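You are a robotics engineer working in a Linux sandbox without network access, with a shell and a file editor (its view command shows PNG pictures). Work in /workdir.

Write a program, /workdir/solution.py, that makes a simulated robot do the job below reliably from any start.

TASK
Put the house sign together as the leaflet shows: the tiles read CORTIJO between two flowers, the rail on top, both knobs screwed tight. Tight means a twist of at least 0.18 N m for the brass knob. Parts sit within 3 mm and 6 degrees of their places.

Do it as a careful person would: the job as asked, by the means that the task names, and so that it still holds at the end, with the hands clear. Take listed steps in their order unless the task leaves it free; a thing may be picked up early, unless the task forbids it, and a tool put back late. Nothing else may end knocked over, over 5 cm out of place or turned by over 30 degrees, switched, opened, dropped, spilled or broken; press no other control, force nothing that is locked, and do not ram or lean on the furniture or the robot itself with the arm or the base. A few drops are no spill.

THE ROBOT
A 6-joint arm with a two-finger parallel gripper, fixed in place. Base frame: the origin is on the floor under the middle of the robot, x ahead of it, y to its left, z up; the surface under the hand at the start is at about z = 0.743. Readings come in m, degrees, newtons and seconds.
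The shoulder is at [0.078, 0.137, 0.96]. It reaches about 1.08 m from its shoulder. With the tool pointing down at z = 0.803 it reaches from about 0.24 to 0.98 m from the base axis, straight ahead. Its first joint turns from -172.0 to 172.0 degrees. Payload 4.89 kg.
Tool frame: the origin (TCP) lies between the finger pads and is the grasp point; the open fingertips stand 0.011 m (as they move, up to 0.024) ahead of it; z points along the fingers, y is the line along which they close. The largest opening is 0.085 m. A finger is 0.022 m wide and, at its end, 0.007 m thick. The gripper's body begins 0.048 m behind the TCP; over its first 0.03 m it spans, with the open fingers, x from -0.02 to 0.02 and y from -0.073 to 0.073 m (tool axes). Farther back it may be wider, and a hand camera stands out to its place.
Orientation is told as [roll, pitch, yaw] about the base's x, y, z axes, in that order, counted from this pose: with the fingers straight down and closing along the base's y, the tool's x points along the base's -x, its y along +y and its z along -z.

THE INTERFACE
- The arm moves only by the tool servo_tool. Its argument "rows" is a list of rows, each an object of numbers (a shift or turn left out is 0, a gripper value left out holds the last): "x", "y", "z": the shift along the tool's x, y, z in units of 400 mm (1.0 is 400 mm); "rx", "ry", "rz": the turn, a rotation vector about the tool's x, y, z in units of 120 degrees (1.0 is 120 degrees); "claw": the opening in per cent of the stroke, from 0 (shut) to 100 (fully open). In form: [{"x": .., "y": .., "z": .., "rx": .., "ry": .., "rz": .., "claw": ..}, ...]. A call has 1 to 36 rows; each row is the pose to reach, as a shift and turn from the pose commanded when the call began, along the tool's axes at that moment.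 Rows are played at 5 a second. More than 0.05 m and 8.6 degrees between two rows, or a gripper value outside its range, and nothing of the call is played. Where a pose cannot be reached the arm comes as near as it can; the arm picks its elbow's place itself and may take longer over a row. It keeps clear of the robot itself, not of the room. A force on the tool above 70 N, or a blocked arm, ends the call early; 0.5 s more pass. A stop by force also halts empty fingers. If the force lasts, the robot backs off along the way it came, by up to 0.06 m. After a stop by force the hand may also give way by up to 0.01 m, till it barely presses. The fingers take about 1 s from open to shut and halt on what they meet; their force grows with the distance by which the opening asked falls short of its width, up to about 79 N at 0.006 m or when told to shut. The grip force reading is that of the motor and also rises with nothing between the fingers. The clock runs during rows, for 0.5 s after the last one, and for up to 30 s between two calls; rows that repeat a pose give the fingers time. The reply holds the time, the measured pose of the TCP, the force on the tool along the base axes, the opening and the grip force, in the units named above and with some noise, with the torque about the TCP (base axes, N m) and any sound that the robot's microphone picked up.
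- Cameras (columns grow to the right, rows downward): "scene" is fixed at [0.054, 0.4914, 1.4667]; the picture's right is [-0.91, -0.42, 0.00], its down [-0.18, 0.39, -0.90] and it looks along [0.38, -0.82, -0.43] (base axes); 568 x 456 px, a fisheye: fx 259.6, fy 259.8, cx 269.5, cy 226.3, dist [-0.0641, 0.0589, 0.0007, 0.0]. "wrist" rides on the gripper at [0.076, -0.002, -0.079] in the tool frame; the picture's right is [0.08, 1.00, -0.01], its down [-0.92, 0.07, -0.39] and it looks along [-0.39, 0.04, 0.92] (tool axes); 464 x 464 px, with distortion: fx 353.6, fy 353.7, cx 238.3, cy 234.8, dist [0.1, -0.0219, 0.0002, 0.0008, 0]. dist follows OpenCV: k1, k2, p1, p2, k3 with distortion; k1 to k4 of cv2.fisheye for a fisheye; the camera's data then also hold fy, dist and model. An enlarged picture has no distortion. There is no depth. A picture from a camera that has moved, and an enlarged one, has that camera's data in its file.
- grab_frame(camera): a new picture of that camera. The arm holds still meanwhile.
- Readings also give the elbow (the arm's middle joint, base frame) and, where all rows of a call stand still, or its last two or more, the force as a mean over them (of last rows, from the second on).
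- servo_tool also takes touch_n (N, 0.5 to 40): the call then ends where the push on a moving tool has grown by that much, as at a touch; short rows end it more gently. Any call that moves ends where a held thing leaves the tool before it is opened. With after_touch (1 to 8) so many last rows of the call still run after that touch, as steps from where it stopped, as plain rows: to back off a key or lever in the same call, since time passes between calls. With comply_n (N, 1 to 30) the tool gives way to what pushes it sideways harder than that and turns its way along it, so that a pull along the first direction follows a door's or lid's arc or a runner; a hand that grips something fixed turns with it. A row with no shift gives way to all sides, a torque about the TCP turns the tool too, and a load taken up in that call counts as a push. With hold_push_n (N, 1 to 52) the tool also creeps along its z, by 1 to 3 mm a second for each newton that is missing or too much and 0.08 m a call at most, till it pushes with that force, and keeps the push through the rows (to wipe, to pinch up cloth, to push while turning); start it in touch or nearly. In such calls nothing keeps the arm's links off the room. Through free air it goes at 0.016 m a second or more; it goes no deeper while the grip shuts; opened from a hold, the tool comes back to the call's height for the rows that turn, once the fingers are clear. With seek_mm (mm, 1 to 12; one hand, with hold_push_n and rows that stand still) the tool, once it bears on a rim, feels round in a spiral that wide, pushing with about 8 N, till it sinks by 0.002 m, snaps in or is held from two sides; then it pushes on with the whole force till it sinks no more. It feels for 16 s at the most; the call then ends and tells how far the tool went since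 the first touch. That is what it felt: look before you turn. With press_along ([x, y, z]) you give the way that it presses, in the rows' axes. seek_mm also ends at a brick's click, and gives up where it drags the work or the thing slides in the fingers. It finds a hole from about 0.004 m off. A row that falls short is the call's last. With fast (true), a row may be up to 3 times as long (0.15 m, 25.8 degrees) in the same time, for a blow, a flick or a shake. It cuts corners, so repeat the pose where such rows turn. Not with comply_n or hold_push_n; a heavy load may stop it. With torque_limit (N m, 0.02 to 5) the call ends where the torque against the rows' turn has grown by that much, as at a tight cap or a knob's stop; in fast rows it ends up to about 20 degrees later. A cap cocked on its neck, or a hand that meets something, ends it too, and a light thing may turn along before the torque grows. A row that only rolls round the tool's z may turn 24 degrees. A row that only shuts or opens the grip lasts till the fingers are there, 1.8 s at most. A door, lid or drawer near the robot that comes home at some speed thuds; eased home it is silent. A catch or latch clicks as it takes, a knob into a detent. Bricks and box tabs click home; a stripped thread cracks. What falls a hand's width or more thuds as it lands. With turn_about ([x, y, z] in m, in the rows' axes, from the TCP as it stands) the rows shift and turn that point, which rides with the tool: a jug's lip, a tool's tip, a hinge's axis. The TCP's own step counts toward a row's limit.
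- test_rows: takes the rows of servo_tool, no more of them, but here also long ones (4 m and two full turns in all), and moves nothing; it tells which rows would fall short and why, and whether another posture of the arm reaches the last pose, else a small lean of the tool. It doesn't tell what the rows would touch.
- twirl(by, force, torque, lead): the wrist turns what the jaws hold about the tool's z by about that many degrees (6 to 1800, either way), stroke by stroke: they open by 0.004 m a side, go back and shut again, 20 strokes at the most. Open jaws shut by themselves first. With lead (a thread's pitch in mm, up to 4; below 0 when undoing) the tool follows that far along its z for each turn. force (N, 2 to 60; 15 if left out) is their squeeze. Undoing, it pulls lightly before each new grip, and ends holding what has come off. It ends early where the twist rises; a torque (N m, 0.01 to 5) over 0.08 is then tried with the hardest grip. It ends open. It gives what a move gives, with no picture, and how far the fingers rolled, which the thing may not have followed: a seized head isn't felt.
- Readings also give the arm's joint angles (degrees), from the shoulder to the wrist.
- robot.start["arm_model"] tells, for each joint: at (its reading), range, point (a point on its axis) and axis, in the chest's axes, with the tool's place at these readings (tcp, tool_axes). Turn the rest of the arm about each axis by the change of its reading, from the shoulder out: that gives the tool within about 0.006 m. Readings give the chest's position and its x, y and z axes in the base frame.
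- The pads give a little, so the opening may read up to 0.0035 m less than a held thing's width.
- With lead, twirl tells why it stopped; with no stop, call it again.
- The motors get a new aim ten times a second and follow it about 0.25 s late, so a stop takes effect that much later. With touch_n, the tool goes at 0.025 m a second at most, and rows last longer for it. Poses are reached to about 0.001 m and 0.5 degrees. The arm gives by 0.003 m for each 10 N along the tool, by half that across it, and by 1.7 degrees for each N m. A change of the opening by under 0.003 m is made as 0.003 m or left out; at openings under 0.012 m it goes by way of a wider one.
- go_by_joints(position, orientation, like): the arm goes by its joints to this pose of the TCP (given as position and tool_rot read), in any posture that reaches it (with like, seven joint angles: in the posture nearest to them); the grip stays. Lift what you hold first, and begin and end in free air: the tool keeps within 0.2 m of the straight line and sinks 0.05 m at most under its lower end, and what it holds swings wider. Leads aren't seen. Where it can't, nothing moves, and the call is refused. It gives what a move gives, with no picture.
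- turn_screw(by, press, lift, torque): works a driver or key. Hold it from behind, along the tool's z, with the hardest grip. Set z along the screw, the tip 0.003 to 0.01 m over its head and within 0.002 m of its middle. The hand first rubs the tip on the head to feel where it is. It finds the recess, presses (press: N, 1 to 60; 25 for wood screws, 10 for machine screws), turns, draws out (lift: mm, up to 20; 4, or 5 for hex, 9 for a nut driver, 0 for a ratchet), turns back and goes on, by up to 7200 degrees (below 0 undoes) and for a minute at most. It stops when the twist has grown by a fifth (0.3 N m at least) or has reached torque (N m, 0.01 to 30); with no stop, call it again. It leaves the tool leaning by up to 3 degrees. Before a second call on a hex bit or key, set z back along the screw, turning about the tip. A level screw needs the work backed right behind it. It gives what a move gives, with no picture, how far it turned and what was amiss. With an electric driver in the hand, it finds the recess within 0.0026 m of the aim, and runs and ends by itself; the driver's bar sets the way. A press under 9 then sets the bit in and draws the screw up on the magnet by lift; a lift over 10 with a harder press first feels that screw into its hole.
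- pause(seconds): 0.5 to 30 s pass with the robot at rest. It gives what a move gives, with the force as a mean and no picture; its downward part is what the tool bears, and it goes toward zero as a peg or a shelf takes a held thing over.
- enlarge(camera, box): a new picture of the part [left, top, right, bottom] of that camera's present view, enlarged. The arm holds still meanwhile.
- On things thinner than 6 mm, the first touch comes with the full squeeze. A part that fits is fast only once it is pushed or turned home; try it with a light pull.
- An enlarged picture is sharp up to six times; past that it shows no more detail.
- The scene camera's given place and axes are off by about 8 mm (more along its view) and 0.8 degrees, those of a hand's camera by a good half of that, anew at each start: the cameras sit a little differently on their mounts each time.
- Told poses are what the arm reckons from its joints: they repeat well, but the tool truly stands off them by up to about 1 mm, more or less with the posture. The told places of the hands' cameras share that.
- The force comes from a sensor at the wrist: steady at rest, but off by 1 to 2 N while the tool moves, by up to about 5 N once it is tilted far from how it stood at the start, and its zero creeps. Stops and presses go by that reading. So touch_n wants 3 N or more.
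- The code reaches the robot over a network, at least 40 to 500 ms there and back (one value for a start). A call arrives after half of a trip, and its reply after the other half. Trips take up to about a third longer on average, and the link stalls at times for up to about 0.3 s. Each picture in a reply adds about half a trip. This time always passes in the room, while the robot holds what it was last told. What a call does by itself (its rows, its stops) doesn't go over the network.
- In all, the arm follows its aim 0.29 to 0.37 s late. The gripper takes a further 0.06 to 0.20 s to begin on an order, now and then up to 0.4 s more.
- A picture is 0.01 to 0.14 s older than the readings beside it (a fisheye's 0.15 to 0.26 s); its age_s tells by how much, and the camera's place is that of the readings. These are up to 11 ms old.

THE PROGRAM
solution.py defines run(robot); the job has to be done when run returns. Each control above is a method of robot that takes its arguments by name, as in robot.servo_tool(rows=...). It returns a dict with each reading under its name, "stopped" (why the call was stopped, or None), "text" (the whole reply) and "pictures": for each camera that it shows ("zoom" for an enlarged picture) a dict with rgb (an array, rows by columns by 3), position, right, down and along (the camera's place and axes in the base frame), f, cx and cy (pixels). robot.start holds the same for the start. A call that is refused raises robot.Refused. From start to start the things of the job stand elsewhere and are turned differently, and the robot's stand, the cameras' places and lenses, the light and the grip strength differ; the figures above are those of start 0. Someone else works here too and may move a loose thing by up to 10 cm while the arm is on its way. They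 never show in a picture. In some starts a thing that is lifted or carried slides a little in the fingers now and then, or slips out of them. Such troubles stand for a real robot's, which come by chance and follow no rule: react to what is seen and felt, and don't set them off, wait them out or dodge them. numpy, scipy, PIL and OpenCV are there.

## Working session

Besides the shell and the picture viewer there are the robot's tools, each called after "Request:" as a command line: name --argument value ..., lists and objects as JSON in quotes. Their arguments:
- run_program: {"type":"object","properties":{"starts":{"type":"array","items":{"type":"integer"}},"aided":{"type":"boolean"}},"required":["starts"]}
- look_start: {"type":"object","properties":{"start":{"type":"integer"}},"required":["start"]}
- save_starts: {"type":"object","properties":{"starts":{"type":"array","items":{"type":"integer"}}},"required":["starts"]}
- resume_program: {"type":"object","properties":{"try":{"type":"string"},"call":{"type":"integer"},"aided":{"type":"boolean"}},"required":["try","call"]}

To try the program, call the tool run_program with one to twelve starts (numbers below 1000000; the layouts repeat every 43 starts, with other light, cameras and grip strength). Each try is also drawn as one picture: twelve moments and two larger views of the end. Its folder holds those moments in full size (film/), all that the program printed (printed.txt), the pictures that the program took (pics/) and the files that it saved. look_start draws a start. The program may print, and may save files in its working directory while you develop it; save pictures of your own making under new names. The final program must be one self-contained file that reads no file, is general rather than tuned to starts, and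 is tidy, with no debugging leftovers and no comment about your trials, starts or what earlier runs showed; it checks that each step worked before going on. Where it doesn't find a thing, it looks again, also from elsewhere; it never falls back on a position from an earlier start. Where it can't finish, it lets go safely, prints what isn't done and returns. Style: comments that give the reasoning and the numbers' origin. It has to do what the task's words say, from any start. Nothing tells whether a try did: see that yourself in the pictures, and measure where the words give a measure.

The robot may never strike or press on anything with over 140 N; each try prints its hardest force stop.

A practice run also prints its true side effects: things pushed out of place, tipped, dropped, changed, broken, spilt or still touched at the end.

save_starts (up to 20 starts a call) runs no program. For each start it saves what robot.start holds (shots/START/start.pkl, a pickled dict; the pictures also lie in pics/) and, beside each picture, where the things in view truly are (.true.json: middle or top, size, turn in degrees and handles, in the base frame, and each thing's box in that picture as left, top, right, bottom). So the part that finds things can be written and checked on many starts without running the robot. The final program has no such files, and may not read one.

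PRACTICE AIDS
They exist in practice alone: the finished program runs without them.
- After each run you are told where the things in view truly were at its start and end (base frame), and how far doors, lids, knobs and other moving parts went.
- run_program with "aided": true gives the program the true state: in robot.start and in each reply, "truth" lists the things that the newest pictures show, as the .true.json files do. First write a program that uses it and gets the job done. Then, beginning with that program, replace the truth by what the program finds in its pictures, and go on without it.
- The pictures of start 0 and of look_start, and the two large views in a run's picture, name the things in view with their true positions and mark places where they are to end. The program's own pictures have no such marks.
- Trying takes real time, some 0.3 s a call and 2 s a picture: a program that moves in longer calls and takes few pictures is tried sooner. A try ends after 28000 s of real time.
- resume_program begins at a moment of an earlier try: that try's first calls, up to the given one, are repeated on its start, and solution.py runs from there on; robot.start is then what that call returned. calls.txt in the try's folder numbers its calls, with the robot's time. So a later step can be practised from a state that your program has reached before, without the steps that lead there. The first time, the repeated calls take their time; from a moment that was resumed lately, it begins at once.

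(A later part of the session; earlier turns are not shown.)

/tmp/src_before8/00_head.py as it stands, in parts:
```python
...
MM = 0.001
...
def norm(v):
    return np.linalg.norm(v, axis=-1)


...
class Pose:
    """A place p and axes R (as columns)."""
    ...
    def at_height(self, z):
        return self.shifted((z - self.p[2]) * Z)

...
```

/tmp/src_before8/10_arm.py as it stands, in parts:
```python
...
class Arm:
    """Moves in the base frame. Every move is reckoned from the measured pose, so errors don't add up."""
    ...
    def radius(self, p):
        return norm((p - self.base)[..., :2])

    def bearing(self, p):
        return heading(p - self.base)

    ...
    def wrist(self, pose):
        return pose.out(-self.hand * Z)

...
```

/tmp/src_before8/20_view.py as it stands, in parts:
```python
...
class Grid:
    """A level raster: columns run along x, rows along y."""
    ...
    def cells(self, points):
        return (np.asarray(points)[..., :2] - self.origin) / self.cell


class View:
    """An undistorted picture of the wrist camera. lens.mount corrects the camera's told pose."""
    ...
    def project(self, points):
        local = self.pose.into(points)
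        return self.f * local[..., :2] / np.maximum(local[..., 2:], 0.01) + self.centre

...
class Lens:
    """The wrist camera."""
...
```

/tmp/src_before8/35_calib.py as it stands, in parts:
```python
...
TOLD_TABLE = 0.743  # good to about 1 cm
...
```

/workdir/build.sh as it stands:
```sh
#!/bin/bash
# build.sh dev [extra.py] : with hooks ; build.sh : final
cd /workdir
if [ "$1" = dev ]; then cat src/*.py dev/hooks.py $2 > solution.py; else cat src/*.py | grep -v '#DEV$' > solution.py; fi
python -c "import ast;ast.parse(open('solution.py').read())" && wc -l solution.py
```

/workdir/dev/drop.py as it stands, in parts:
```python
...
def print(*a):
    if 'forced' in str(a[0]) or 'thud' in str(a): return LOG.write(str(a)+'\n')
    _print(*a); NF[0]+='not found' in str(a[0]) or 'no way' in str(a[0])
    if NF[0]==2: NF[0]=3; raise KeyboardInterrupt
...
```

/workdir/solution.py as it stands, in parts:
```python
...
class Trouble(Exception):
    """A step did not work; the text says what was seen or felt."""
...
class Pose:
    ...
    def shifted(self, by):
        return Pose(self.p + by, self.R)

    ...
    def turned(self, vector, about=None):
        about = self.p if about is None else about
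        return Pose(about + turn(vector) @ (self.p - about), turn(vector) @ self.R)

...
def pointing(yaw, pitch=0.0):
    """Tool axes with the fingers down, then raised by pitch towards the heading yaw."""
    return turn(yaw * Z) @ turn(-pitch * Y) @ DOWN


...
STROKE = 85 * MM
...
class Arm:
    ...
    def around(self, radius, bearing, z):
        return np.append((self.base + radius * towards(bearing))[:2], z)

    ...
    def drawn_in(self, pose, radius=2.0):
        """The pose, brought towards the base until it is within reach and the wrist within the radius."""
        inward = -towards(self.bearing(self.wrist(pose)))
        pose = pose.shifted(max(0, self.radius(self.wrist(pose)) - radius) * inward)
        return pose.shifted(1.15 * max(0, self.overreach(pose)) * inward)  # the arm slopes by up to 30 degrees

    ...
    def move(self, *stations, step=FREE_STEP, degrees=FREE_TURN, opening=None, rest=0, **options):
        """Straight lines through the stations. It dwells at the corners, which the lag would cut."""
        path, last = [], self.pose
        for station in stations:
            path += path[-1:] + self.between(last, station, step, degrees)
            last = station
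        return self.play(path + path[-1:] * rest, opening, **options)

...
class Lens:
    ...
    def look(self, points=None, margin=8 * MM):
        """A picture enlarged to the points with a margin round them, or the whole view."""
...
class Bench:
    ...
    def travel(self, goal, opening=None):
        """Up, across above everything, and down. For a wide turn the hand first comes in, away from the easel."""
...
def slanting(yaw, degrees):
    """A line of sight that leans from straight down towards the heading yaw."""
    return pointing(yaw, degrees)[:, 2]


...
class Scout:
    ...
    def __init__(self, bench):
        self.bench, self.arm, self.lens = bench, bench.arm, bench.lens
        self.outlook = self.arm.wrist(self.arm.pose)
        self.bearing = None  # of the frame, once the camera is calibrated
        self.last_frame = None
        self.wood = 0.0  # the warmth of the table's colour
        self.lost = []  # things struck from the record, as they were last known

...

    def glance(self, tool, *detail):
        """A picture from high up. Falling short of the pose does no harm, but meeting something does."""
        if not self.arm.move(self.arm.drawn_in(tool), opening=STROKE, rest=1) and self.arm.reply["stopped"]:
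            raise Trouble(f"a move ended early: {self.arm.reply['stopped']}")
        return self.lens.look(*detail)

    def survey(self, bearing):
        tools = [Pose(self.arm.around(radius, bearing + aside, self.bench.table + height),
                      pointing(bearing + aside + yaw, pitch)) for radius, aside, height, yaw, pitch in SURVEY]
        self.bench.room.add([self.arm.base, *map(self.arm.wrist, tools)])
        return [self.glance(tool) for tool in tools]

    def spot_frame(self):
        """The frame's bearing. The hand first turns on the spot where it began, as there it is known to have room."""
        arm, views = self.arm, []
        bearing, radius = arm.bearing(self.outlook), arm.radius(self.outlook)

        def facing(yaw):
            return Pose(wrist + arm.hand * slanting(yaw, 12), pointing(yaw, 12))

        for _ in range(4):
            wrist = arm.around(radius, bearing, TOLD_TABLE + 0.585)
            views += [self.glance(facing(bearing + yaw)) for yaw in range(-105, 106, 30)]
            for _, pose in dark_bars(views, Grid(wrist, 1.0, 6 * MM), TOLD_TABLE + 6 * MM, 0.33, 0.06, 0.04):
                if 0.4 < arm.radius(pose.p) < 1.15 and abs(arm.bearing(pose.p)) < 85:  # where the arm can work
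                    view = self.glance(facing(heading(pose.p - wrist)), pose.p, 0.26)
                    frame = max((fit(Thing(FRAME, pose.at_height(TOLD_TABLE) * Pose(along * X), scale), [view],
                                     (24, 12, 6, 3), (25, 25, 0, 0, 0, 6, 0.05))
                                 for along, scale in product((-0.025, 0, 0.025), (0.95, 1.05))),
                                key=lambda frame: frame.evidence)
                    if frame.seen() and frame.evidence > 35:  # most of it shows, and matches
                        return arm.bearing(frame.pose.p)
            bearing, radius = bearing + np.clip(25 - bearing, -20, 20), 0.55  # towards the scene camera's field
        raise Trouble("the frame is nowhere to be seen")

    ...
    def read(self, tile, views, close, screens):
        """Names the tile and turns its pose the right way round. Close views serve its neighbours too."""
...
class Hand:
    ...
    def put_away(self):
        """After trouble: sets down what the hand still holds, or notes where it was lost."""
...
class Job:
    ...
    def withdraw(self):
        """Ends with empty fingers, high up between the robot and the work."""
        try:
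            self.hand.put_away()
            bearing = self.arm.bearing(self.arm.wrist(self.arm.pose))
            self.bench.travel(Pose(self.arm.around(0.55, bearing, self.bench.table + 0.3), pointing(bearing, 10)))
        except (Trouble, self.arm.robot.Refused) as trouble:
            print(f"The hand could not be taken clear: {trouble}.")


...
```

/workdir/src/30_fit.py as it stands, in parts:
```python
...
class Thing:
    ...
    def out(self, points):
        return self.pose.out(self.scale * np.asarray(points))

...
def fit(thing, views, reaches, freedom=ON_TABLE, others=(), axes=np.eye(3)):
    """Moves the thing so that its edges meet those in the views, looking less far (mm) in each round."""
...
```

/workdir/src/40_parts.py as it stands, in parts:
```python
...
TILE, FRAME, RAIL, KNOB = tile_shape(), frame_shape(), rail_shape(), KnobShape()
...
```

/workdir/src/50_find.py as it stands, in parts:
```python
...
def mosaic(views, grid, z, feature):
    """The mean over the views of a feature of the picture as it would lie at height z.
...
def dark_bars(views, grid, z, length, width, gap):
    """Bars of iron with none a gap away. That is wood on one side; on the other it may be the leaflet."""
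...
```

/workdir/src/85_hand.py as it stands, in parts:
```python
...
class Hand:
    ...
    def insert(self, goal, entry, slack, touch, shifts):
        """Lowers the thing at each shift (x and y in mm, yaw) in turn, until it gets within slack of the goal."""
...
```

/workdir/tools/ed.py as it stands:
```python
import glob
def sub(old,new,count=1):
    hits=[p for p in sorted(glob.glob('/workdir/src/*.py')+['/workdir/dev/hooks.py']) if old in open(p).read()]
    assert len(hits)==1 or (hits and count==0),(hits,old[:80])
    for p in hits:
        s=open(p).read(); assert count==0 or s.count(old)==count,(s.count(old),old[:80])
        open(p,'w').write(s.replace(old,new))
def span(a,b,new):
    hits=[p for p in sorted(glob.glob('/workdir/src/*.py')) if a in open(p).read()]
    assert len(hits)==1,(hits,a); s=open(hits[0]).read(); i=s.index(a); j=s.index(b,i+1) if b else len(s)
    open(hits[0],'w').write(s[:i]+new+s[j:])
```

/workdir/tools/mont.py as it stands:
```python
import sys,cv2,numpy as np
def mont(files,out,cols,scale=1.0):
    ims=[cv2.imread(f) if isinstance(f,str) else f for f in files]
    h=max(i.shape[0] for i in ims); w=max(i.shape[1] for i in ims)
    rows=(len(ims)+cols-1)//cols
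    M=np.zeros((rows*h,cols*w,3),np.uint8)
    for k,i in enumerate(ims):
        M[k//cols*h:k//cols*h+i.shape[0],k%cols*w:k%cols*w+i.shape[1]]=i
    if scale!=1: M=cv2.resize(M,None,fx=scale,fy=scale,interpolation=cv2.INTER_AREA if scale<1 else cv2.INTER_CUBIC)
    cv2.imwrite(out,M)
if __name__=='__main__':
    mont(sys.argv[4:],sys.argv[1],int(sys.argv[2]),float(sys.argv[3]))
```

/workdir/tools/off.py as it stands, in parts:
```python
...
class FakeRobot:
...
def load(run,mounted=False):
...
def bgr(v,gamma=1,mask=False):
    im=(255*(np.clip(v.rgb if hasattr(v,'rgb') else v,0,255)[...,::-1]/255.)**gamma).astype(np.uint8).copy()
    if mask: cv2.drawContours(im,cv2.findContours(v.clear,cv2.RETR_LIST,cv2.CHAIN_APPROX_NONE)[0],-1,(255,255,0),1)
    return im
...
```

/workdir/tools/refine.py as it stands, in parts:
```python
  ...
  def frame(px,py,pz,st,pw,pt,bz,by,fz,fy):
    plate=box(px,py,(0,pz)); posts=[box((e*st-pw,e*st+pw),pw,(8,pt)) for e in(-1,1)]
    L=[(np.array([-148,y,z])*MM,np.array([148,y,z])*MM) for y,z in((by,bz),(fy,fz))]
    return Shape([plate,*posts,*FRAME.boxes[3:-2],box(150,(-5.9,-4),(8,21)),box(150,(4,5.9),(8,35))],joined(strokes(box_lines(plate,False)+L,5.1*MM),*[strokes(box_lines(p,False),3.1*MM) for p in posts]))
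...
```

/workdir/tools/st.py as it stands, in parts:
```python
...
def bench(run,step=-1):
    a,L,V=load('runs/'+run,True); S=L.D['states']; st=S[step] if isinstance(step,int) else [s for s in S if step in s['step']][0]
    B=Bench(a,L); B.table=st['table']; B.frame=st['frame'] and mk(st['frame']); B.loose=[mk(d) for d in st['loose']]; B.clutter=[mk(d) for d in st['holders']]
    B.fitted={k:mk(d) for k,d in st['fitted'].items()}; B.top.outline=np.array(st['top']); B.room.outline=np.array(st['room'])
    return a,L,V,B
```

Request:
save_starts --starts '[4341,4384,4427,4470,4513,4556,4599,4326,4369,4412,4455,4498,4541,4584,4306,4349,4392,4435,4478,4521]'

```text
shots/4341: start.pkl, pics/000_scene.true.json, pics/000_wrist.true.json
shots/4384: start.pkl, pics/000_scene.true.json, pics/000_wrist.true.json
shots/4427: start.pkl, pics/000_scene.true.json, pics/000_wrist.true.json
shots/4470: start.pkl, pics/000_scene.true.json, pics/000_wrist.true.json
shots/4513: start.pkl, pics/000_scene.true.json, pics/000_wrist.true.json
shots/4556: start.pkl, pics/000_scene.true.json, pics/000_wrist.true.json
shots/4599: start.pkl, pics/000_scene.true.json, pics/000_wrist.true.json
shots/4326: start.pkl, pics/000_scene.true.json, pics/000_wrist.true.json
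shots/4369: start.pkl, pics/000_scene.true.json, pics/000_wrist.true.json
shots/4412: start.pkl, pics/000_scene.true.json, pics/000_wrist.true.json
shots/4455: start.pkl, pics/000_scene.true.json, pics/000_wrist.true.json
shots/4498: start.pkl, pics/000_scene.true.json, pics/000_wrist.true.json
shots/4541: start.pkl, pics/000_scene.true.json, pics/000_wrist.true.json
shots/4584: start.pkl, pics/000_scene.true.json, pics/000_wrist.true.json
shots/4306: start.pkl, pics/000_scene.true.json, pics/000_wrist.true.json
shots/4349: start.pkl, pics/000_scene.true.json, pics/000_wrist.true.json
shots/4392: start.pkl, pics/000_scene.true.json, pics/000_wrist.true.json
shots/4435: start.pkl, pics/000_scene.true.json, pics/000_wrist.true.json
shots/4478: start.pkl, pics/000_scene.true.json, pics/000_wrist.true.json
shots/4521: start.pkl, pics/000_scene.true.json, pics/000_wrist.true.json
```

Request:
save_starts --starts '[4334,4377,4420,4463,4331,4374,4417,4460,4307,4350,4393,4436,4317,4360,4403,4446,4329,4372,4415,4458]'

```text
shots/4334: start.pkl, pics/000_scene.true.json, pics/000_wrist.true.json
shots/4377: start.pkl, pics/000_scene.true.json, pics/000_wrist.true.json
shots/4420: start.pkl, pics/000_scene.true.json, pics/000_wrist.true.json
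shots/4463: start.pkl, pics/000_scene.true.json, pics/000_wrist.true.json
shots/4331: start.pkl, pics/000_scene.true.json, pics/000_wrist.true.json
shots/4374: start.pkl, pics/000_scene.true.json, pics/000_wrist.true.json
shots/4417: start.pkl, pics/000_scene.true.json, pics/000_wrist.true.json
shots/4460: start.pkl, pics/000_scene.true.json, pics/000_wrist.true.json
shots/4307: start.pkl, pics/000_scene.true.json, pics/000_wrist.true.json
shots/4350: start.pkl, pics/000_scene.true.json, pics/000_wrist.true.json
shots/4393: start.pkl, pics/000_scene.true.json, pics/000_wrist.true.json
shots/4436: start.pkl, pics/000_scene.true.json, pics/000_wrist.true.json
shots/4317: start.pkl, pics/000_scene.true.json, pics/000_wrist.true.json
shots/4360: start.pkl, pics/000_scene.true.json, pics/000_wrist.true.json
shots/4403: start.pkl, pics/000_scene.true.json, pics/000_wrist.true.json
shots/4446: start.pkl, pics/000_scene.true.json, pics/000_wrist.true.json
shots/4329: start.pkl, pics/000_scene.true.json, pics/000_wrist.true.json
shots/4372: start.pkl, pics/000_scene.true.json, pics/000_wrist.true.json
shots/4415: start.pkl, pics/000_scene.true.json, pics/000_wrist.true.json
shots/4458: start.pkl, pics/000_scene.true.json, pics/000_wrist.true.json
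```

```bash
cd /workdir && python tools/starts.py | grep -E "L( 6|26|41|34|31| 7|17|29) " | sed 's/ rot\[0 0 0\]//; s/ None//' | paste - - | cut -c1-150
cat > /tmp/sp.py <<'E'
import sys; sys.path.insert(0,'/workdir/tools')
from off import *
a=Arm(FakeRobot(0)); R=[]
for f in sorted(glob.glob('wall/*.pkl')):
    if int(f[5:8])<25: continue
    D=pickle.load(open(f,'rb')); S=[s for s in D['shots'] if s['tag']=='spot_frame']
    w=[a.wrist(Pose(*s['tool'])) for s in S]; p=np.array(D['frame'][0])
    R.append((round(a.bearing(w[0])-a.bearing(p)),round(norm((w[0]-p)[:2]),2),len(S)))
print(' '.join('%d/%.2f:%d'%r for r in sorted(R)))
E
python /tmp/sp.py
```

```text
     6 L 6 r0.53 b  94 z1.00 fb  59 	    49 L 6 r0.47 b  87 z1.08 fb  59 
  4306 L 6 r0.59 b  54 z1.01 fb  59 	  4349 L 6 r0.54 b  67 z1.03 fb  59 
  4392 L 6 r0.43 b  56 z1.03 fb  59 	  4435 L 6 r0.52 b  75 z1.05 fb  59 
  4478 L 6 r0.56 b  17 z0.99 fb  59 	  4521 L 6 r0.50 b  85 z1.01 fb  59 
     7 L 7 r0.39 b -40 z1.06 fb  -1 sw [ 0.37 -0.53]	    50 L 7 r0.51 b  13 z1.07 fb  -1 sw [ 0.37 -0.53]
  4307 L 7 r0.50 b  -6 z1.09 fb  -1 sw [ 0.37 -0.53]	  4350 L 7 r0.38 b  -9 z1.05 fb  -1 sw [ 0.37 -0.53]
  4393 L 7 r0.41 b  35 z1.00 fb  -1 sw [ 0.37 -0.53]	  4436 L 7 r0.49 b -32 z1.09 fb  -1 sw [ 0.37 -0.53]
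454302 L 7 r0.54 b -32 z1.04 fb  -1 sw [ 0.37 -0.53]	    17 L17 r0.50 b  -8 z1.09 fb  -7 
    60 L17 r0.56 b  -1 z1.02 fb  -7 	  4317 L17 r0.53 b  22 z1.04 fb  -7 
  4360 L17 r0.50 b  23 z1.02 fb  -7 	  4403 L17 r0.48 b  15 z1.05 fb  -7 
  4446 L17 r0.50 b -46 z1.05 fb  -7 	    26 L26 r0.58 b  98 z0.99 fb  63 
  4326 L26 r0.59 b  37 z0.99 fb  63 	  4369 L26 r0.50 b  79 z1.07 fb  63 
  4412 L26 r0.54 b  23 z1.04 fb  63 	  4455 L26 r0.52 b  67 z1.08 fb  63 
  4498 L26 r0.43 b  88 z1.07 fb  63 	  4541 L26 r0.56 b  29 z1.02 fb  63 
  4584 L26 r0.60 b  87 z0.99 fb  63 	    29 L29 r0.41 b -11 z1.06 fb   1 
  4329 L29 r0.45 b  32 z1.02 fb   1 	  4372 L29 r0.55 b -47 z0.99 fb   1 
  4415 L29 r0.38 b  29 z1.05 fb   1 	  4458 L29 r0.45 b -13 z1.05 fb   1 
    31 L31 r0.56 b  -3 z1.01 fb  24 sw [ 0.56 -0.27]	  4331 L31 r0.59 b  62 z1.04 fb  24 sw [ 0.56 -0.27]
  4374 L31 r0.42 b -17 z1.02 fb  24 sw [ 0.56 -0.27]	  4417 L31 r0.57 b  -4 z1.03 fb  24 sw [ 0.56 -0.27]
  4460 L31 r0.48 b  13 z1.04 fb  24 sw [ 0.56 -0.27]	466194 L31 r0.60 b  76 z1.01 fb  24 sw [ 0.56 -0.27]
    34 L34 r0.57 b   4 z1.03 fb  27 sw [ 0.53 -0.2 ]	  4334 L34 r0.57 b  74 z0.99 fb  27 sw [ 0.53 -0.2 ]
  4377 L34 r0.43 b  76 z1.04 fb  27 sw [ 0.53 -0.2 ]	  4420 L34 r0.50 b  -8 z1.05 fb  27 sw [ 0.53 -0.2 ]
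  4463 L34 r0.50 b  22 z1.07 fb  27 sw [ 0.53 -0.2 ]	    41 L41 r0.61 b  93 z1.04 fb  63 
  4341 L41 r0.46 b  96 z1.03 fb  63 	  4384 L41 r0.43 b  68 z1.05 fb  63 
  4427 L41 r0.56 b  68 z1.09 fb  63 	  4470 L41 r0.54 b  83 z0.99 fb  63 
  4513 L41 r0.45 b  99 z1.07 fb  63 	  4556 L41 r0.60 b  70 z1.04 fb  63 
  4599 L41 r0.47 b  93 z1.07 fb  63 	
-61/0.69:9 -50/0.53:9 -45/0.61:9 -45/0.63:9 -43/0.46:9 -42/0.48:9 -42/0.57:9 -41/0.55:9 -37/0.45:9 -37/0.56:9 -36/0.53:9 -34/0.40:9 -33/0.45:9 -33/0.51:9 -32/0.49:9 -31/0.48:9 -30/0.47:9 -28/0.47:9 -27/0.38:9 -25/0.27:9 -22/0.36:9 -22/0.38:9 -20/0.38:9 -17/0.27:9 -17/0.28:9 -16/0.20:9 -14/0.34:9 -13/0.41:9 -11/0.41:9 -8/0.13:9 -4/0.33:9 -3/0.46:9 -2/0.15:9 -2/0.34:9 -1/0.20:9 0/0.16:9 1/0.13:9 5/0.15:9 8/0.37:9 9/0.34:9 10/0.23:9 16/0.38:9 17/0.30:9 22/0.48:9 24/0.44:18 26/0.42:9 29/0.47:20 30/0.35:9 30/0.45:9 30/0.45:9 31/0.45:9 31/0.47:9 31/0.48:9 35/0.49:9 35/0.51:9 39/0.54:9 40/0.54:9 41/0.57:19 43/0.45:9 43/0.61:9 45/0.47:10 45/0.47:10 45/0.59:9 45/0.63:9 48/0.54:9 51/0.60:9 51/0.65:9 52/0.63:9 52/0.65:9 54/0.68:32 56/0.71:9
```

```bash
cd /workdir && for r in 027_start8625 044_start77414 050_start640507 029_start28; do echo $r; grep "  spot" runs/$r/log.txt | paste -s; done; cat runs/04[49]*/log.txt runs/050*/log.txt | grep "  spot" | awk '{print $6"/"$8}' | sort | paste -s | cut -c1-500
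cat > /tmp/sp2.py <<'E'
import sys; sys.path.insert(0,'/workdir/tools')
from off import *
a=Arm(FakeRobot(0)); ims=[]
for f in ('044_start77414','050_start640507','029_start28'):
    D=pickle.load(open(f'wall/{f}.pkl','rb')); S=[s for s in D['shots'] if s['tag']=='spot_frame']
    L=Lens(a); V=[View(s['pic'],L,Pose(*s['tool']),s['opening']) for s in S]
    w=a.wrist(V[0].tool); g=Grid(w,1.0,6*MM)
    m=mosaic(V[:8],g,TOLD_TABLE+6*MM,lambda f,v:f)[0]; im=bgr(m)
    for s,p in dark_bars(V[:8],g,TOLD_TABLE+6*MM,.33,.06,.04):
        e=g.cells(p.out([(-.16,0,0),(.16,0,0)])).astype(int); cv2.line(im,tuple(e[0]),tuple(e[1]),(0,255,0),1); print(f,'%.2f'%s,round(a.radius(p.p),2),round(a.bearing(p.p)))
    cv2.circle(im,tuple(g.cells(np.array(D['frame'][0])).astype(int)),3,(0,0,255),-1)
    ims+=[cv2.resize(im,(420,420)),cv2.resize(bgr(V[8]),(420,420))]
mont([ims[i] for i in (0,2,4,1,3,5)],'/tmp/a.png',3)
E
python /tmp/sp2.py | paste - - - -
```

```text
027_start8625
  spot 0.97 b 22 m 0.74 e 34	  spot 0.93 b 22 m 0.91 e 67
044_start77414
  spot 0.87 b 31 m 0.75 e 33	  spot 0.55 b 28 m 0.65 e 19	  spot 0.48 b 34 m 0.72 e 23	  spot 0.84 b 31 m 0.81 e 50
050_start640507
  spot 0.87 b 24 m 0.74 e 33	  spot 0.63 b 20 m 0.73 e 22	  spot 0.88 b 24 m 0.81 e 39
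029_start28
  spot 0.66 b 19 m 0.80 e 30	  spot 0.50 b 21 m 0.64 e 15	  spot 0.26 b 67 m 0.52 e 1	  spot 0.26 b 65 m 0.46 e 0	  spot 0.89 b 18 m 0.68 e 34	  spot 0.32 b 14 m 0.51 e 1	  spot 0.30 b 21 m 0.41 e 0	  spot 0.82 b 18 m 0.83 e 67
0.65/19	0.72/23	0.73/22	0.74/33	0.75/33	0.75/39	0.75/39	0.80/49	0.80/58	0.81/39	0.81/39	0.81/50	0.81/60	0.82/41	0.82/62	0.83/43	0.83/52	0.83/64	0.83/65	0.83/65	0.84/63	0.86/54	0.86/58	0.86/69	0.86/70	0.87/36	0.87/68	0.88/77	0.88/78	0.89/77	0.90/50	0.90/63	0.90/73	0.90/78	0.90/79	0.90/85	0.91/80	0.92/47	0.92/66	0.92/92	0.93/84
044_start77414 0.87 0.87 31	044_start77414 0.55 0.85 28	044_start77414 0.50 1.02 102	044_start77414 0.48 0.89 33
050_start640507 0.87 0.84 23	050_start640507 0.63 0.83 20	050_start640507 0.56 1.34 36	050_start640507 0.54 1.11 122
029_start28 0.66 0.86 19	029_start28 0.50 0.87 21	029_start28 0.26 1.09 67	029_start28 0.26 1.1 65
```

View /tmp/a.png

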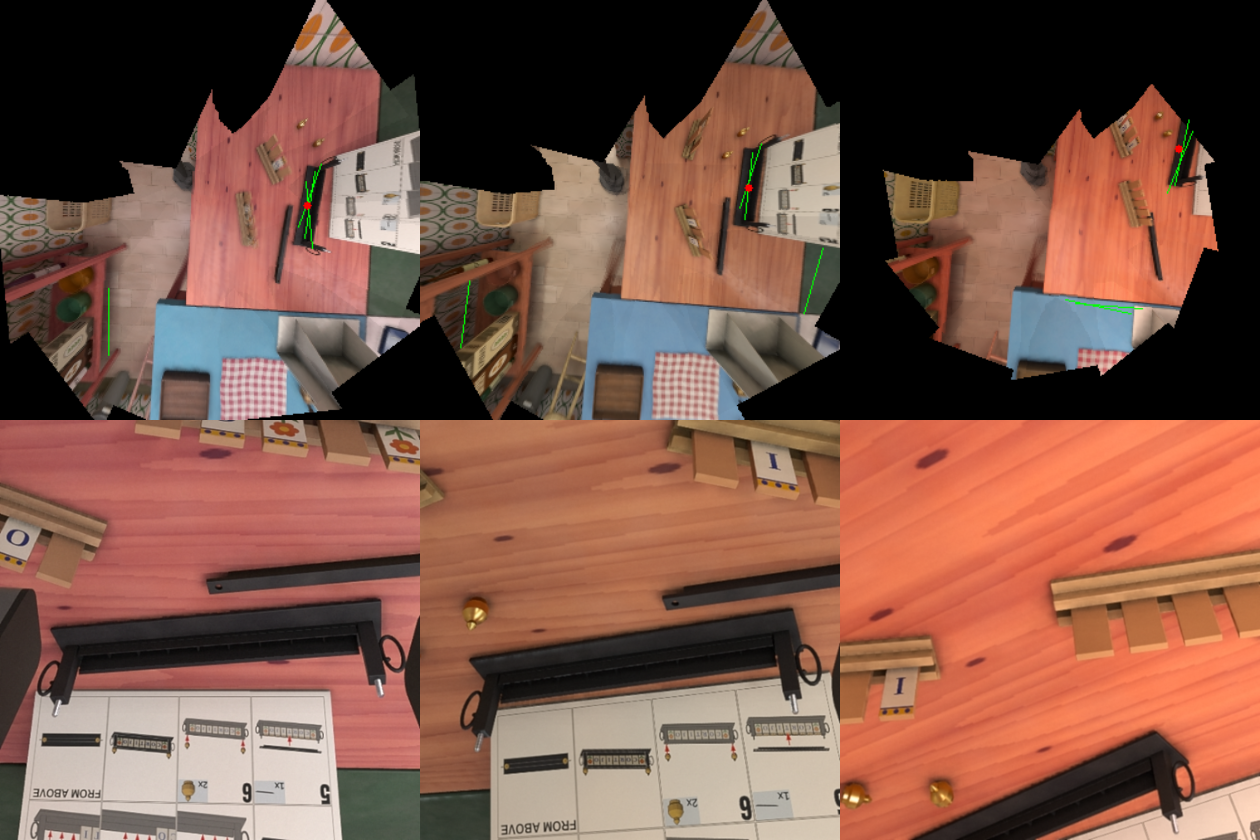

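```bash
cd /workdir && cat > /tmp/sp3.py <<'E'
import sys; sys.path.insert(0,'/workdir/tools')
from off import *
a=Arm(FakeRobot(0)); F=[];T=[]
for f in sorted(glob.glob('wall/*.pkl')):
    if int(f[5:8])<25: continue
    D=pickle.load(open(f,'rb')); S=[s for s in D['shots'] if s['tag']=='spot_frame'][:9]
    L=Lens(a); V=[View(s['pic'],L,Pose(*s['tool']),s['opening']) for s in S]
    w=a.wrist(V[0].tool); g=Grid(w,1.0,6*MM); true=np.array(D['frame'][0])
    for rank,(s,pose) in enumerate(dark_bars(V[:8],g,TOLD_TABLE+6*MM,.33,.06,.04)):
        if not (0.4<a.radius(pose.p)<1.15 and abs(a.bearing(pose.p))<85): continue
        d=norm((pose.p-true)[:2])
        if d<0.12 and rank: continue
        v=V[8] if rank==0 else min(V[:8],key=lambda v:norm(v.project([pose.p])[0]-232))
        fr=max((fit(Thing(FRAME,pose.at_height(TOLD_TABLE)*Pose(al*X),sc),[v],(24,12,6,3),(25,25,0,0,0,6,.05)) for al,sc in product((-.025,0,.025),(.95,1.05))),key=lambda t:t.evidence)
        (T if d<0.12 else F).append((round(fr.evidence),round(fr.match,2),rank,round(a.bearing(fr.pose.p)-a.bearing(true)),f[14:-4]))
fmt=lambda R:' | '.join('%d %.2f #%d %d %s'%r for r in R)
print('true',len(T),fmt(sorted(T)[:10])); print('false',len(F),fmt(sorted(F)[::-1][:14]))
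E
time python /tmp/sp3.py
```

```text
true 67 31 0.81 #0 0 28 | 32 0.73 #0 0 640507 | 34 0.73 #0 0 8625 | 35 0.76 #0 0 77414 | 35 0.87 #0 0 39 | 38 0.71 #0 1 773813 | 38 0.81 #0 1 64504 | 39 0.77 #0 -1 250522 | 39 0.86 #0 0 4303 | 40 0.75 #0 0 268282
false 43 24 0.77 #3 -18 773813 | 23 0.67 #0 -31 8612 | 23 0.63 #3 75 34439 | 22 0.79 #3 -96 4323 | 22 0.67 #0 -31 8612 | 21 0.71 #3 -39 8612 | 20 0.72 #3 -39 897864 | 19 0.76 #2 40 25837 | 19 0.71 #2 -33 35 | 18 0.93 #2 -29 758642 | 18 0.69 #1 -20 657711 | 18 0.67 #1 -19 385338 | 18 0.62 #1 -14 32 | 17 0.91 #2 -68 773813
real	1m10.225s
user	1m19.388s
sys	0m10.286s
```

```bash
cd /workdir && python - <<'E'
import sys; sys.path.insert(0,'tools')
from ed import *
sub('''        self.outlook = self.arm.wrist(self.arm.pose)
''','''        self.rightmost = -180.0  # the least bearing that the wrist may take for a picture from high up
''')
span('    def glance(self, tool, *detail):','    def survey(self','''    def glance(self, tool, *detail):
        """A picture from high up. Falling short of the pose does no harm, but meeting something does.
        Up here that would be the wall on the right, so from then on the hand keeps some 12 cm further left."""
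        arm = self.arm
        tool = tool.turned(max(0, self.rightmost - arm.bearing(arm.wrist(tool))) * Z, arm.base)
        if not arm.move(arm.drawn_in(tool), opening=STROKE, rest=1) and arm.reply["stopped"]:
            self.rightmost = arm.bearing(arm.wrist(arm.pose)) + 15
            raise Trouble(f"a move ended early: {arm.reply['stopped']}")
        return self.lens.look(*detail)

''')
span('    def spot_frame(self):','            views += [self.glance(facing(','''    def lookouts(self):
        """Places for the wrist from which to look for the frame. The hand may begin with no room to turn, right by the
        wall along the table's right side. 30 degrees to the left gain 14 cm, and from 50 degrees on it is clear."""
        wrist = self.arm.wrist(self.arm.pose)
        bearing = self.arm.bearing(wrist)
        bearing += np.clip(50 - bearing, 0, 30)
        spots = [(min(0.6, self.arm.radius(wrist)), bearing)]
        spots += [(0.58, min(bearing + further, limit)) for further, limit in ((15, 55), (30, 37), (45, 20))]
        return [self.arm.around(*spot, TOLD_TABLE + 0.585) for spot in spots]

    def spot_frame(self):
        """The frame's bearing. The hand goes to the first lookout without turning, and at each looks all round."""
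        arm, lookouts = self.arm, self.lookouts()
        views = [self.glance(arm.pose.shifted(lookouts[0] - arm.wrist(arm.pose)))]

        def facing(yaw):
            return Pose(wrist + arm.hand * slanting(yaw, 12), pointing(yaw, 12))

        for wrist in lookouts:
''')
sub("views += [self.glance(facing(bearing + yaw)) for yaw in range(-105, 106, 30)]","views += [self.glance(facing(arm.bearing(wrist) + yaw)) for yaw in range(-105, 106, 30)]")
sub("frame.evidence > 35:  # most of it shows, and matches","frame.evidence > 30:  # the rail and other dark bars get 24 at the most")
sub('''            bearing, radius = bearing + np.clip(25 - bearing, -20, 20), 0.55  # towards the scene camera's field
''','')
sub('''        """Ends with empty fingers, high up between the robot and the work."""
        try:
            self.hand.put_away()
            bearing = self.arm.bearing(self.arm.wrist(self.arm.pose))
            self.bench.travel(Pose(self.arm.around(0.55, bearing, self.bench.table + 0.3), pointing(bearing, 10)))
''','''        """Ends with empty fingers, high up between the robot and the frame. If that wasn't found, the hand stays."""
        bearing = self.scout.bearing
        try:
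            self.hand.put_away()
            if bearing is not None:
                self.bench.travel(Pose(self.arm.around(0.55, bearing, self.bench.table + 0.3), pointing(bearing, 10)))
''')
E
./build.sh; awk 'length>120' solution.py; sed -n '/    def glance/,/    def missing(self)/p' solution.py
```

```text
2171 solution.py
    def glance(self, tool, *detail):
        """A picture from high up. Falling short of the pose does no harm, but meeting something does.
        Up here that would be the wall on the right, so from then on the hand keeps some 12 cm further left."""
        arm = self.arm
        tool = tool.turned(max(0, self.rightmost - arm.bearing(arm.wrist(tool))) * Z, arm.base)
        if not arm.move(arm.drawn_in(tool), opening=STROKE, rest=1) and arm.reply["stopped"]:
            self.rightmost = arm.bearing(arm.wrist(arm.pose)) + 15
            raise Trouble(f"a move ended early: {arm.reply['stopped']}")
        return self.lens.look(*detail)

    def survey(self, bearing):
        tools = [Pose(self.arm.around(radius, bearing + aside, self.bench.table + height),
                      pointing(bearing + aside + yaw, pitch)) for radius, aside, height, yaw, pitch in SURVEY]
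        self.bench.room.add([self.arm.base, *map(self.arm.wrist, tools)])
        return [self.glance(tool) for tool in tools]

    def lookouts(self):
        """Places for the wrist from which to look for the frame. The hand may begin with no room to turn, right by the
        wall along the table's right side. 30 degrees to the left gain 14 cm, and from 50 degrees on it is clear."""
        wrist = self.arm.wrist(self.arm.pose)
        bearing = self.arm.bearing(wrist)
        bearing += np.clip(50 - bearing, 0, 30)
        spots = [(min(0.6, self.arm.radius(wrist)), bearing)]
        spots += [(0.58, min(bearing + further, limit)) for further, limit in ((15, 55), (30, 37), (45, 20))]
        return [self.arm.around(*spot, TOLD_TABLE + 0.585) for spot in spots]

    def spot_frame(self):
        """The frame's bearing. The hand goes to the first lookout without turning, and at each looks all round."""
        arm, lookouts = self.arm, self.lookouts()
        views = [self.glance(arm.pose.shifted(lookouts[0] - arm.wrist(arm.pose)))]

        def facing(yaw):
            return Pose(wrist + arm.hand * slanting(yaw, 12), pointing(yaw, 12))

        for wrist in lookouts:
            views += [self.glance(facing(arm.bearing(wrist) + yaw)) for yaw in range(-105, 106, 30)]
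            for _, pose in dark_bars(views, Grid(wrist, 1.0, 6 * MM), TOLD_TABLE + 6 * MM, 0.33, 0.06, 0.04):
                if 0.4 < arm.radius(pose.p) < 1.15 and abs(arm.bearing(pose.p)) < 85:  # where the arm can work
                    view = self.glance(facing(heading(pose.p - wrist)), pose.p, 0.26)
                    frame = max((fit(Thing(FRAME, pose.at_height(TOLD_TABLE) * Pose(along * X), scale), [view],
                                     (24, 12, 6, 3), (25, 25, 0, 0, 0, 6, 0.05))
                                 for along, scale in product((-0.025, 0, 0.025), (0.95, 1.05))),
                                key=lambda frame: frame.evidence)
                    if frame.seen() and frame.evidence > 30:  # the rail and other dark bars get 24 at the most
                        return arm.bearing(frame.pose.p)
        raise Trouble("the frame is nowhere to be seen")

    def missing(self):
```

```bash
cd /workdir && ./build.sh && wc solution.py && awk 'length>120' solution.py | head && python -c "import ast;ast.parse(open('solution.py').read())" && ls runs | tail -3
```

```text
2171 solution.py
  2171  14379 112807 solution.py
055_start821992
055_start842889
055_start847379
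```

```bash
cd /workdir && grep -n "class Scout" -A170 solution.py | head -260
```

```text
1398:class Scout:
1399-    """Finds and checks the parts with the wrist camera, and keeps the bench's record of them."""
1400-
1401-    def __init__(self, bench):
1402-        self.bench, self.arm, self.lens = bench, bench.arm, bench.lens
1403-        self.rightmost = -180.0  # the least bearing that the wrist may take for a picture from high up
1404-        self.bearing = None  # of the frame, once the camera is calibrated
1405-        self.last_frame = None
1406-        self.wood = 0.0  # the warmth of the table's colour
1407-        self.lost = []  # things struck from the record, as they were last known
1408-
1409-    def inspect(self, points, line=-Z, margin=15 * MM, nearest=0.17, screens=()):
1410-        """Looks at the points as nearly along the line as there is room for, past the screens;
1411-        failing any such place, from where the hand is."""
1412-        points = np.reshape(points, (-1, 3))
1413-        bench, camera = self.bench, self.lens.at(Pose()).R
1414-        first, floor = self.arm.bearing(points.mean(0)) - 10, bench.free_height() + tip_reach(0)
1415-        options = []
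1416-        for yaw, pitch, row in product(range(0, 360, 15), range(-30, 31, 10), (-0.4, -0.15, 0.1, 0.3, 0.5)):
1417-            axes = pointing(yaw, pitch)
1418-            astray = np.degrees(np.arccos(min(1, line @ axes @ camera @ unit(np.array([0, row, 1])))))
1419-            cost = astray / 12 + (astray / 10) ** 2 + abs(pitch) / 20 + abs(wrap(first - yaw) - self.arm.roll) / 120
1420-            options += [(cost + distance / 0.08 + 12 * abs(row + 0.15) * margin / distance, axes, distance, row)
1421-                        for distance in nearest * 1.22 ** np.arange(6)]
1422-        best, least = None, np.inf
1423-        for cost, axes, distance, row in sorted(options, key=lambda option: option[0]):
1424-            if cost > least:
1425-                break
1426-            tool = self.lens.aimed(points.mean(0), axes, distance, row)
1427-            if floor < tool.p[2] < bench.table + 0.35 and self.arm.reaches(tool) and bench.has_room(tool):
1428-                cost += 12 * np.mean(~in_sight(self.lens.at(tool).p, points, screens))
1429-                if cost < least:
1430-                    best, least = tool, cost
1431-        if best:
1432-            bench.travel(best, STROKE)
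1433-        return self.lens.look(points, margin)
1434-
1435-    def glance(self, tool, *detail):
1436-        """A picture from high up. Falling short of the pose does no harm, but meeting something does.
1437-        Up here that would be the wall on the right, so from then on the hand keeps some 12 cm further left."""
1438-        arm = self.arm
1439-        tool = tool.turned(max(0, self.rightmost - arm.bearing(arm.wrist(tool))) * Z, arm.base)
1440-        if not arm.move(arm.drawn_in(tool), opening=STROKE, rest=1) and arm.reply["stopped"]:
1441-            self.rightmost = arm.bearing(arm.wrist(arm.pose)) + 15
1442-            raise Trouble(f"a move ended early: {arm.reply['stopped']}")
1443-        return self.lens.look(*detail)
1444-
1445-    def survey(self, bearing):
1446-        tools = [Pose(self.arm.around(radius, bearing + aside, self.bench.table + height),
1447-                      pointing(bearing + aside + yaw, pitch)) for radius, aside, height, yaw, pitch in SURVEY]
1448-        self.bench.room.add([self.arm.base, *map(self.arm.wrist, tools)])
1449-        return [self.glance(tool) for tool in tools]
1450-
1451-    def lookouts(self):
1452-        """Places for the wrist from which to look for the frame. The hand may begin with no room to turn, right by the
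1453-        wall along the table's right side. 30 degrees to the left gain 14 cm, and from 50 degrees on it is clear."""
1454-        wrist = self.arm.wrist(self.arm.pose)
1455-        bearing = self.arm.bearing(wrist)
1456-        bearing += np.clip(50 - bearing, 0, 30)
1457-        spots = [(min(0.6, self.arm.radius(wrist)), bearing)]
1458-        spots += [(0.58, min(bearing + further, limit)) for further, limit in ((15, 55), (30, 37), (45, 20))]
1459-        return [self.arm.around(*spot, TOLD_TABLE + 0.585) for spot in spots]
1460-
1461-    def spot_frame(self):
1462-        """The frame's bearing. The hand goes to the first lookout without turning, and at each looks all round."""
1463-        arm, lookouts = self.arm, self.lookouts()
1464-        views = [self.glance(arm.pose.shifted(lookouts[0] - arm.wrist(arm.pose)))]
1465-
1466-        def facing(yaw):
1467-            return Pose(wrist + arm.hand * slanting(yaw, 12), pointing(yaw, 12))
1468-
1469-        for wrist in lookouts:
1470-            views += [self.glance(facing(arm.bearing(wrist) + yaw)) for yaw in range(-105, 106, 30)]
1471-            for _, pose in dark_bars(views, Grid(wrist, 1.0, 6 * MM), TOLD_TABLE + 6 * MM, 0.33, 0.06, 0.04):
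1472-                if 0.4 < arm.radius(pose.p) < 1.15 and abs(arm.bearing(pose.p)) < 85:  # where the arm can work
1473-                    view = self.glance(facing(heading(pose.p - wrist)), pose.p, 0.26)
1474-                    frame = max((fit(Thing(FRAME, pose.at_height(TOLD_TABLE) * Pose(along * X), scale), [view],
1475-                                     (24, 12, 6, 3), (25, 25, 0, 0, 0, 6, 0.05))
1476-                                 for along, scale in product((-0.025, 0, 0.025), (0.95, 1.05))),
1477-                                key=lambda frame: frame.evidence)
1478-                    if frame.seen() and frame.evidence > 30:  # the rail and other dark bars get 24 at the most
1479-                        return arm.bearing(frame.pose.p)
1480-        raise Trouble("the frame is nowhere to be seen")
1481-
1482-    def missing(self):
1483-        return KIT - Counter(thing.name for thing in self.bench.things())
1484-
1485-    def missing_tiles(self):
1486-        return [name for name in self.missing().elements() if name in SIGN]
1487-
1488-    def lose(self, thing):
1489-        self.bench.strike(thing)
1490-        self.lost.append(thing)
1491-
1492-    def first_look(self):
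1493-        """Calibrates the camera and finds the frame, and with it usually the whole kit. Returns the views."""
1494-        arm, bench, bearing = self.arm, self.bench, self.spot_frame()
1495-        views = self.survey(bearing)
1496-        self.wood = np.median([warmth(view.rgb) for view in views])
1497-        bench.table = calibrate(self.lens, views, arm.around(0.72, bearing + 5, 0))
1498-        self.search(views, arm.around(0.76, bearing + 5, 0), 0.62)
1499-        if not bench.frame:
1500-            raise Trouble("what looked like the frame is something else")
1501-        self.bearing = arm.bearing(bench.frame.pose.p)
1502-        return views
1503-
1504-    def look_round(self, centre, views):
1505-        """Adds five views from all round the place, and searches there."""
1506-        centre = np.append(centre[:2], self.bench.table + 0.03)
1507-        views += [self.inspect(centre, slanting(self.arm.bearing(centre) + yaw, 22), 0.2, 0.36)
1508-                  for yaw in range(-140, 141, 70)]
1509-        self.search(views, centre, 0.36)
1510-
1511-    def take_stock(self):
1512-        """Searches until the whole kit is accounted for: where the missing parts were last and
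1513-        round there, then all over the table, then from nearer round its edges."""
1514-        arm, bench = self.arm, self.bench
1515-        views = self.first_look() if self.bearing is None else []
1516-        surveyed = bool(views)
1517-        while self.lost:
1518-            thing = self.lost.pop(0)
1519-            if self.missing()[thing.name] and bench.frame:
1520-                self.examine(thing)
1521-            if self.missing()[thing.name]:
1522-                self.look_round(thing.middle, views)
1523-        if self.missing() and not surveyed:
1524-            bench.travel(bench.raised(arm.pose))
1525-            views += self.survey(self.bearing)
1526-            bench.loose = []  # others may have moved too, or been mistaken for the missing one
1527-            self.search(views, arm.around(0.76, self.bearing + 5, 0), 0.62)
1528-        for aside, radius in product((-18, 24), (0.85, 0.6)):
1529-            if self.missing():
1530-                self.look_round(arm.around(radius, self.bearing + aside, 0), views)
1531-        if self.missing():
1532-            raise Trouble("not found: " + ", ".join(self.missing().elements()))
1533-
1534-    def search(self, views, centre, half):
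1535-        if self.missing()["frame"]:
1536-            self.find_frame(views, Grid(centre, half + 0.05, 4 * MM))
1537-        if not self.bench.frame:
1538-            return
1539-        if self.missing()["rail"]:
1540-            self.find_rail(views, Grid(centre, half + 0.1, 3 * MM))
1541-        # The tiles are read last: by then it is known that there is room to look at them from behind.
1542-        grid, count = Grid(centre, half, 1.25 * MM), len(self.missing_tiles())
1543-        tiles = self.guess_tiles(views, grid) if count else []
1544-        if self.missing()["knob"]:
1545-            self.find_knobs(views, grid, tiles[:count])
1546-        self.read_tiles(tiles, count, views)
1547-        if self.missing_tiles():
1548-            self.find_fallen_tiles(views, grid, tiles)
1549-
1550-    def enter(self, thing):
1551-        self.bench.loose.append(thing)
1552-        self.bench.note_place(thing)
1553-
1554-    def vacant(self, thing):
1555-        """Whether the thing could be there: not in another, and not far outside the known room."""
1556-        return (self.bench.room.beyond(thing.middle) < 0.3
1557-                and not any(overlaps(thing, other) for other in self.bench.parts()))
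1558-
1559-    def on_wood(self, thing, views):
1560-        """Whether the table shows round the thing, and not the leaflet, which has drawings of the parts.
1561-        Paper has at most a third of the wood's warmth."""
1562-        rim = ring(np.append(thing.middle[:2], self.bench.table), 0.05, 24)[0]
1563-        colours = [sample(view.rgb, view.project(rim))[view.shows(view.project(rim))] for view in views]
1564-        return np.percentile(np.append(warmth(np.concatenate(colours)), 0), 70) > 0.55 * self.wood
1565-
1566-    def measure(self, bar, freedom=ON_TABLE, others=()):
1567-        """Fits the frame or the rail to close views of both its ends, from above, where heights don't matter."""
1568-        height = POST_TOP if bar.shape is FRAME else 0
```

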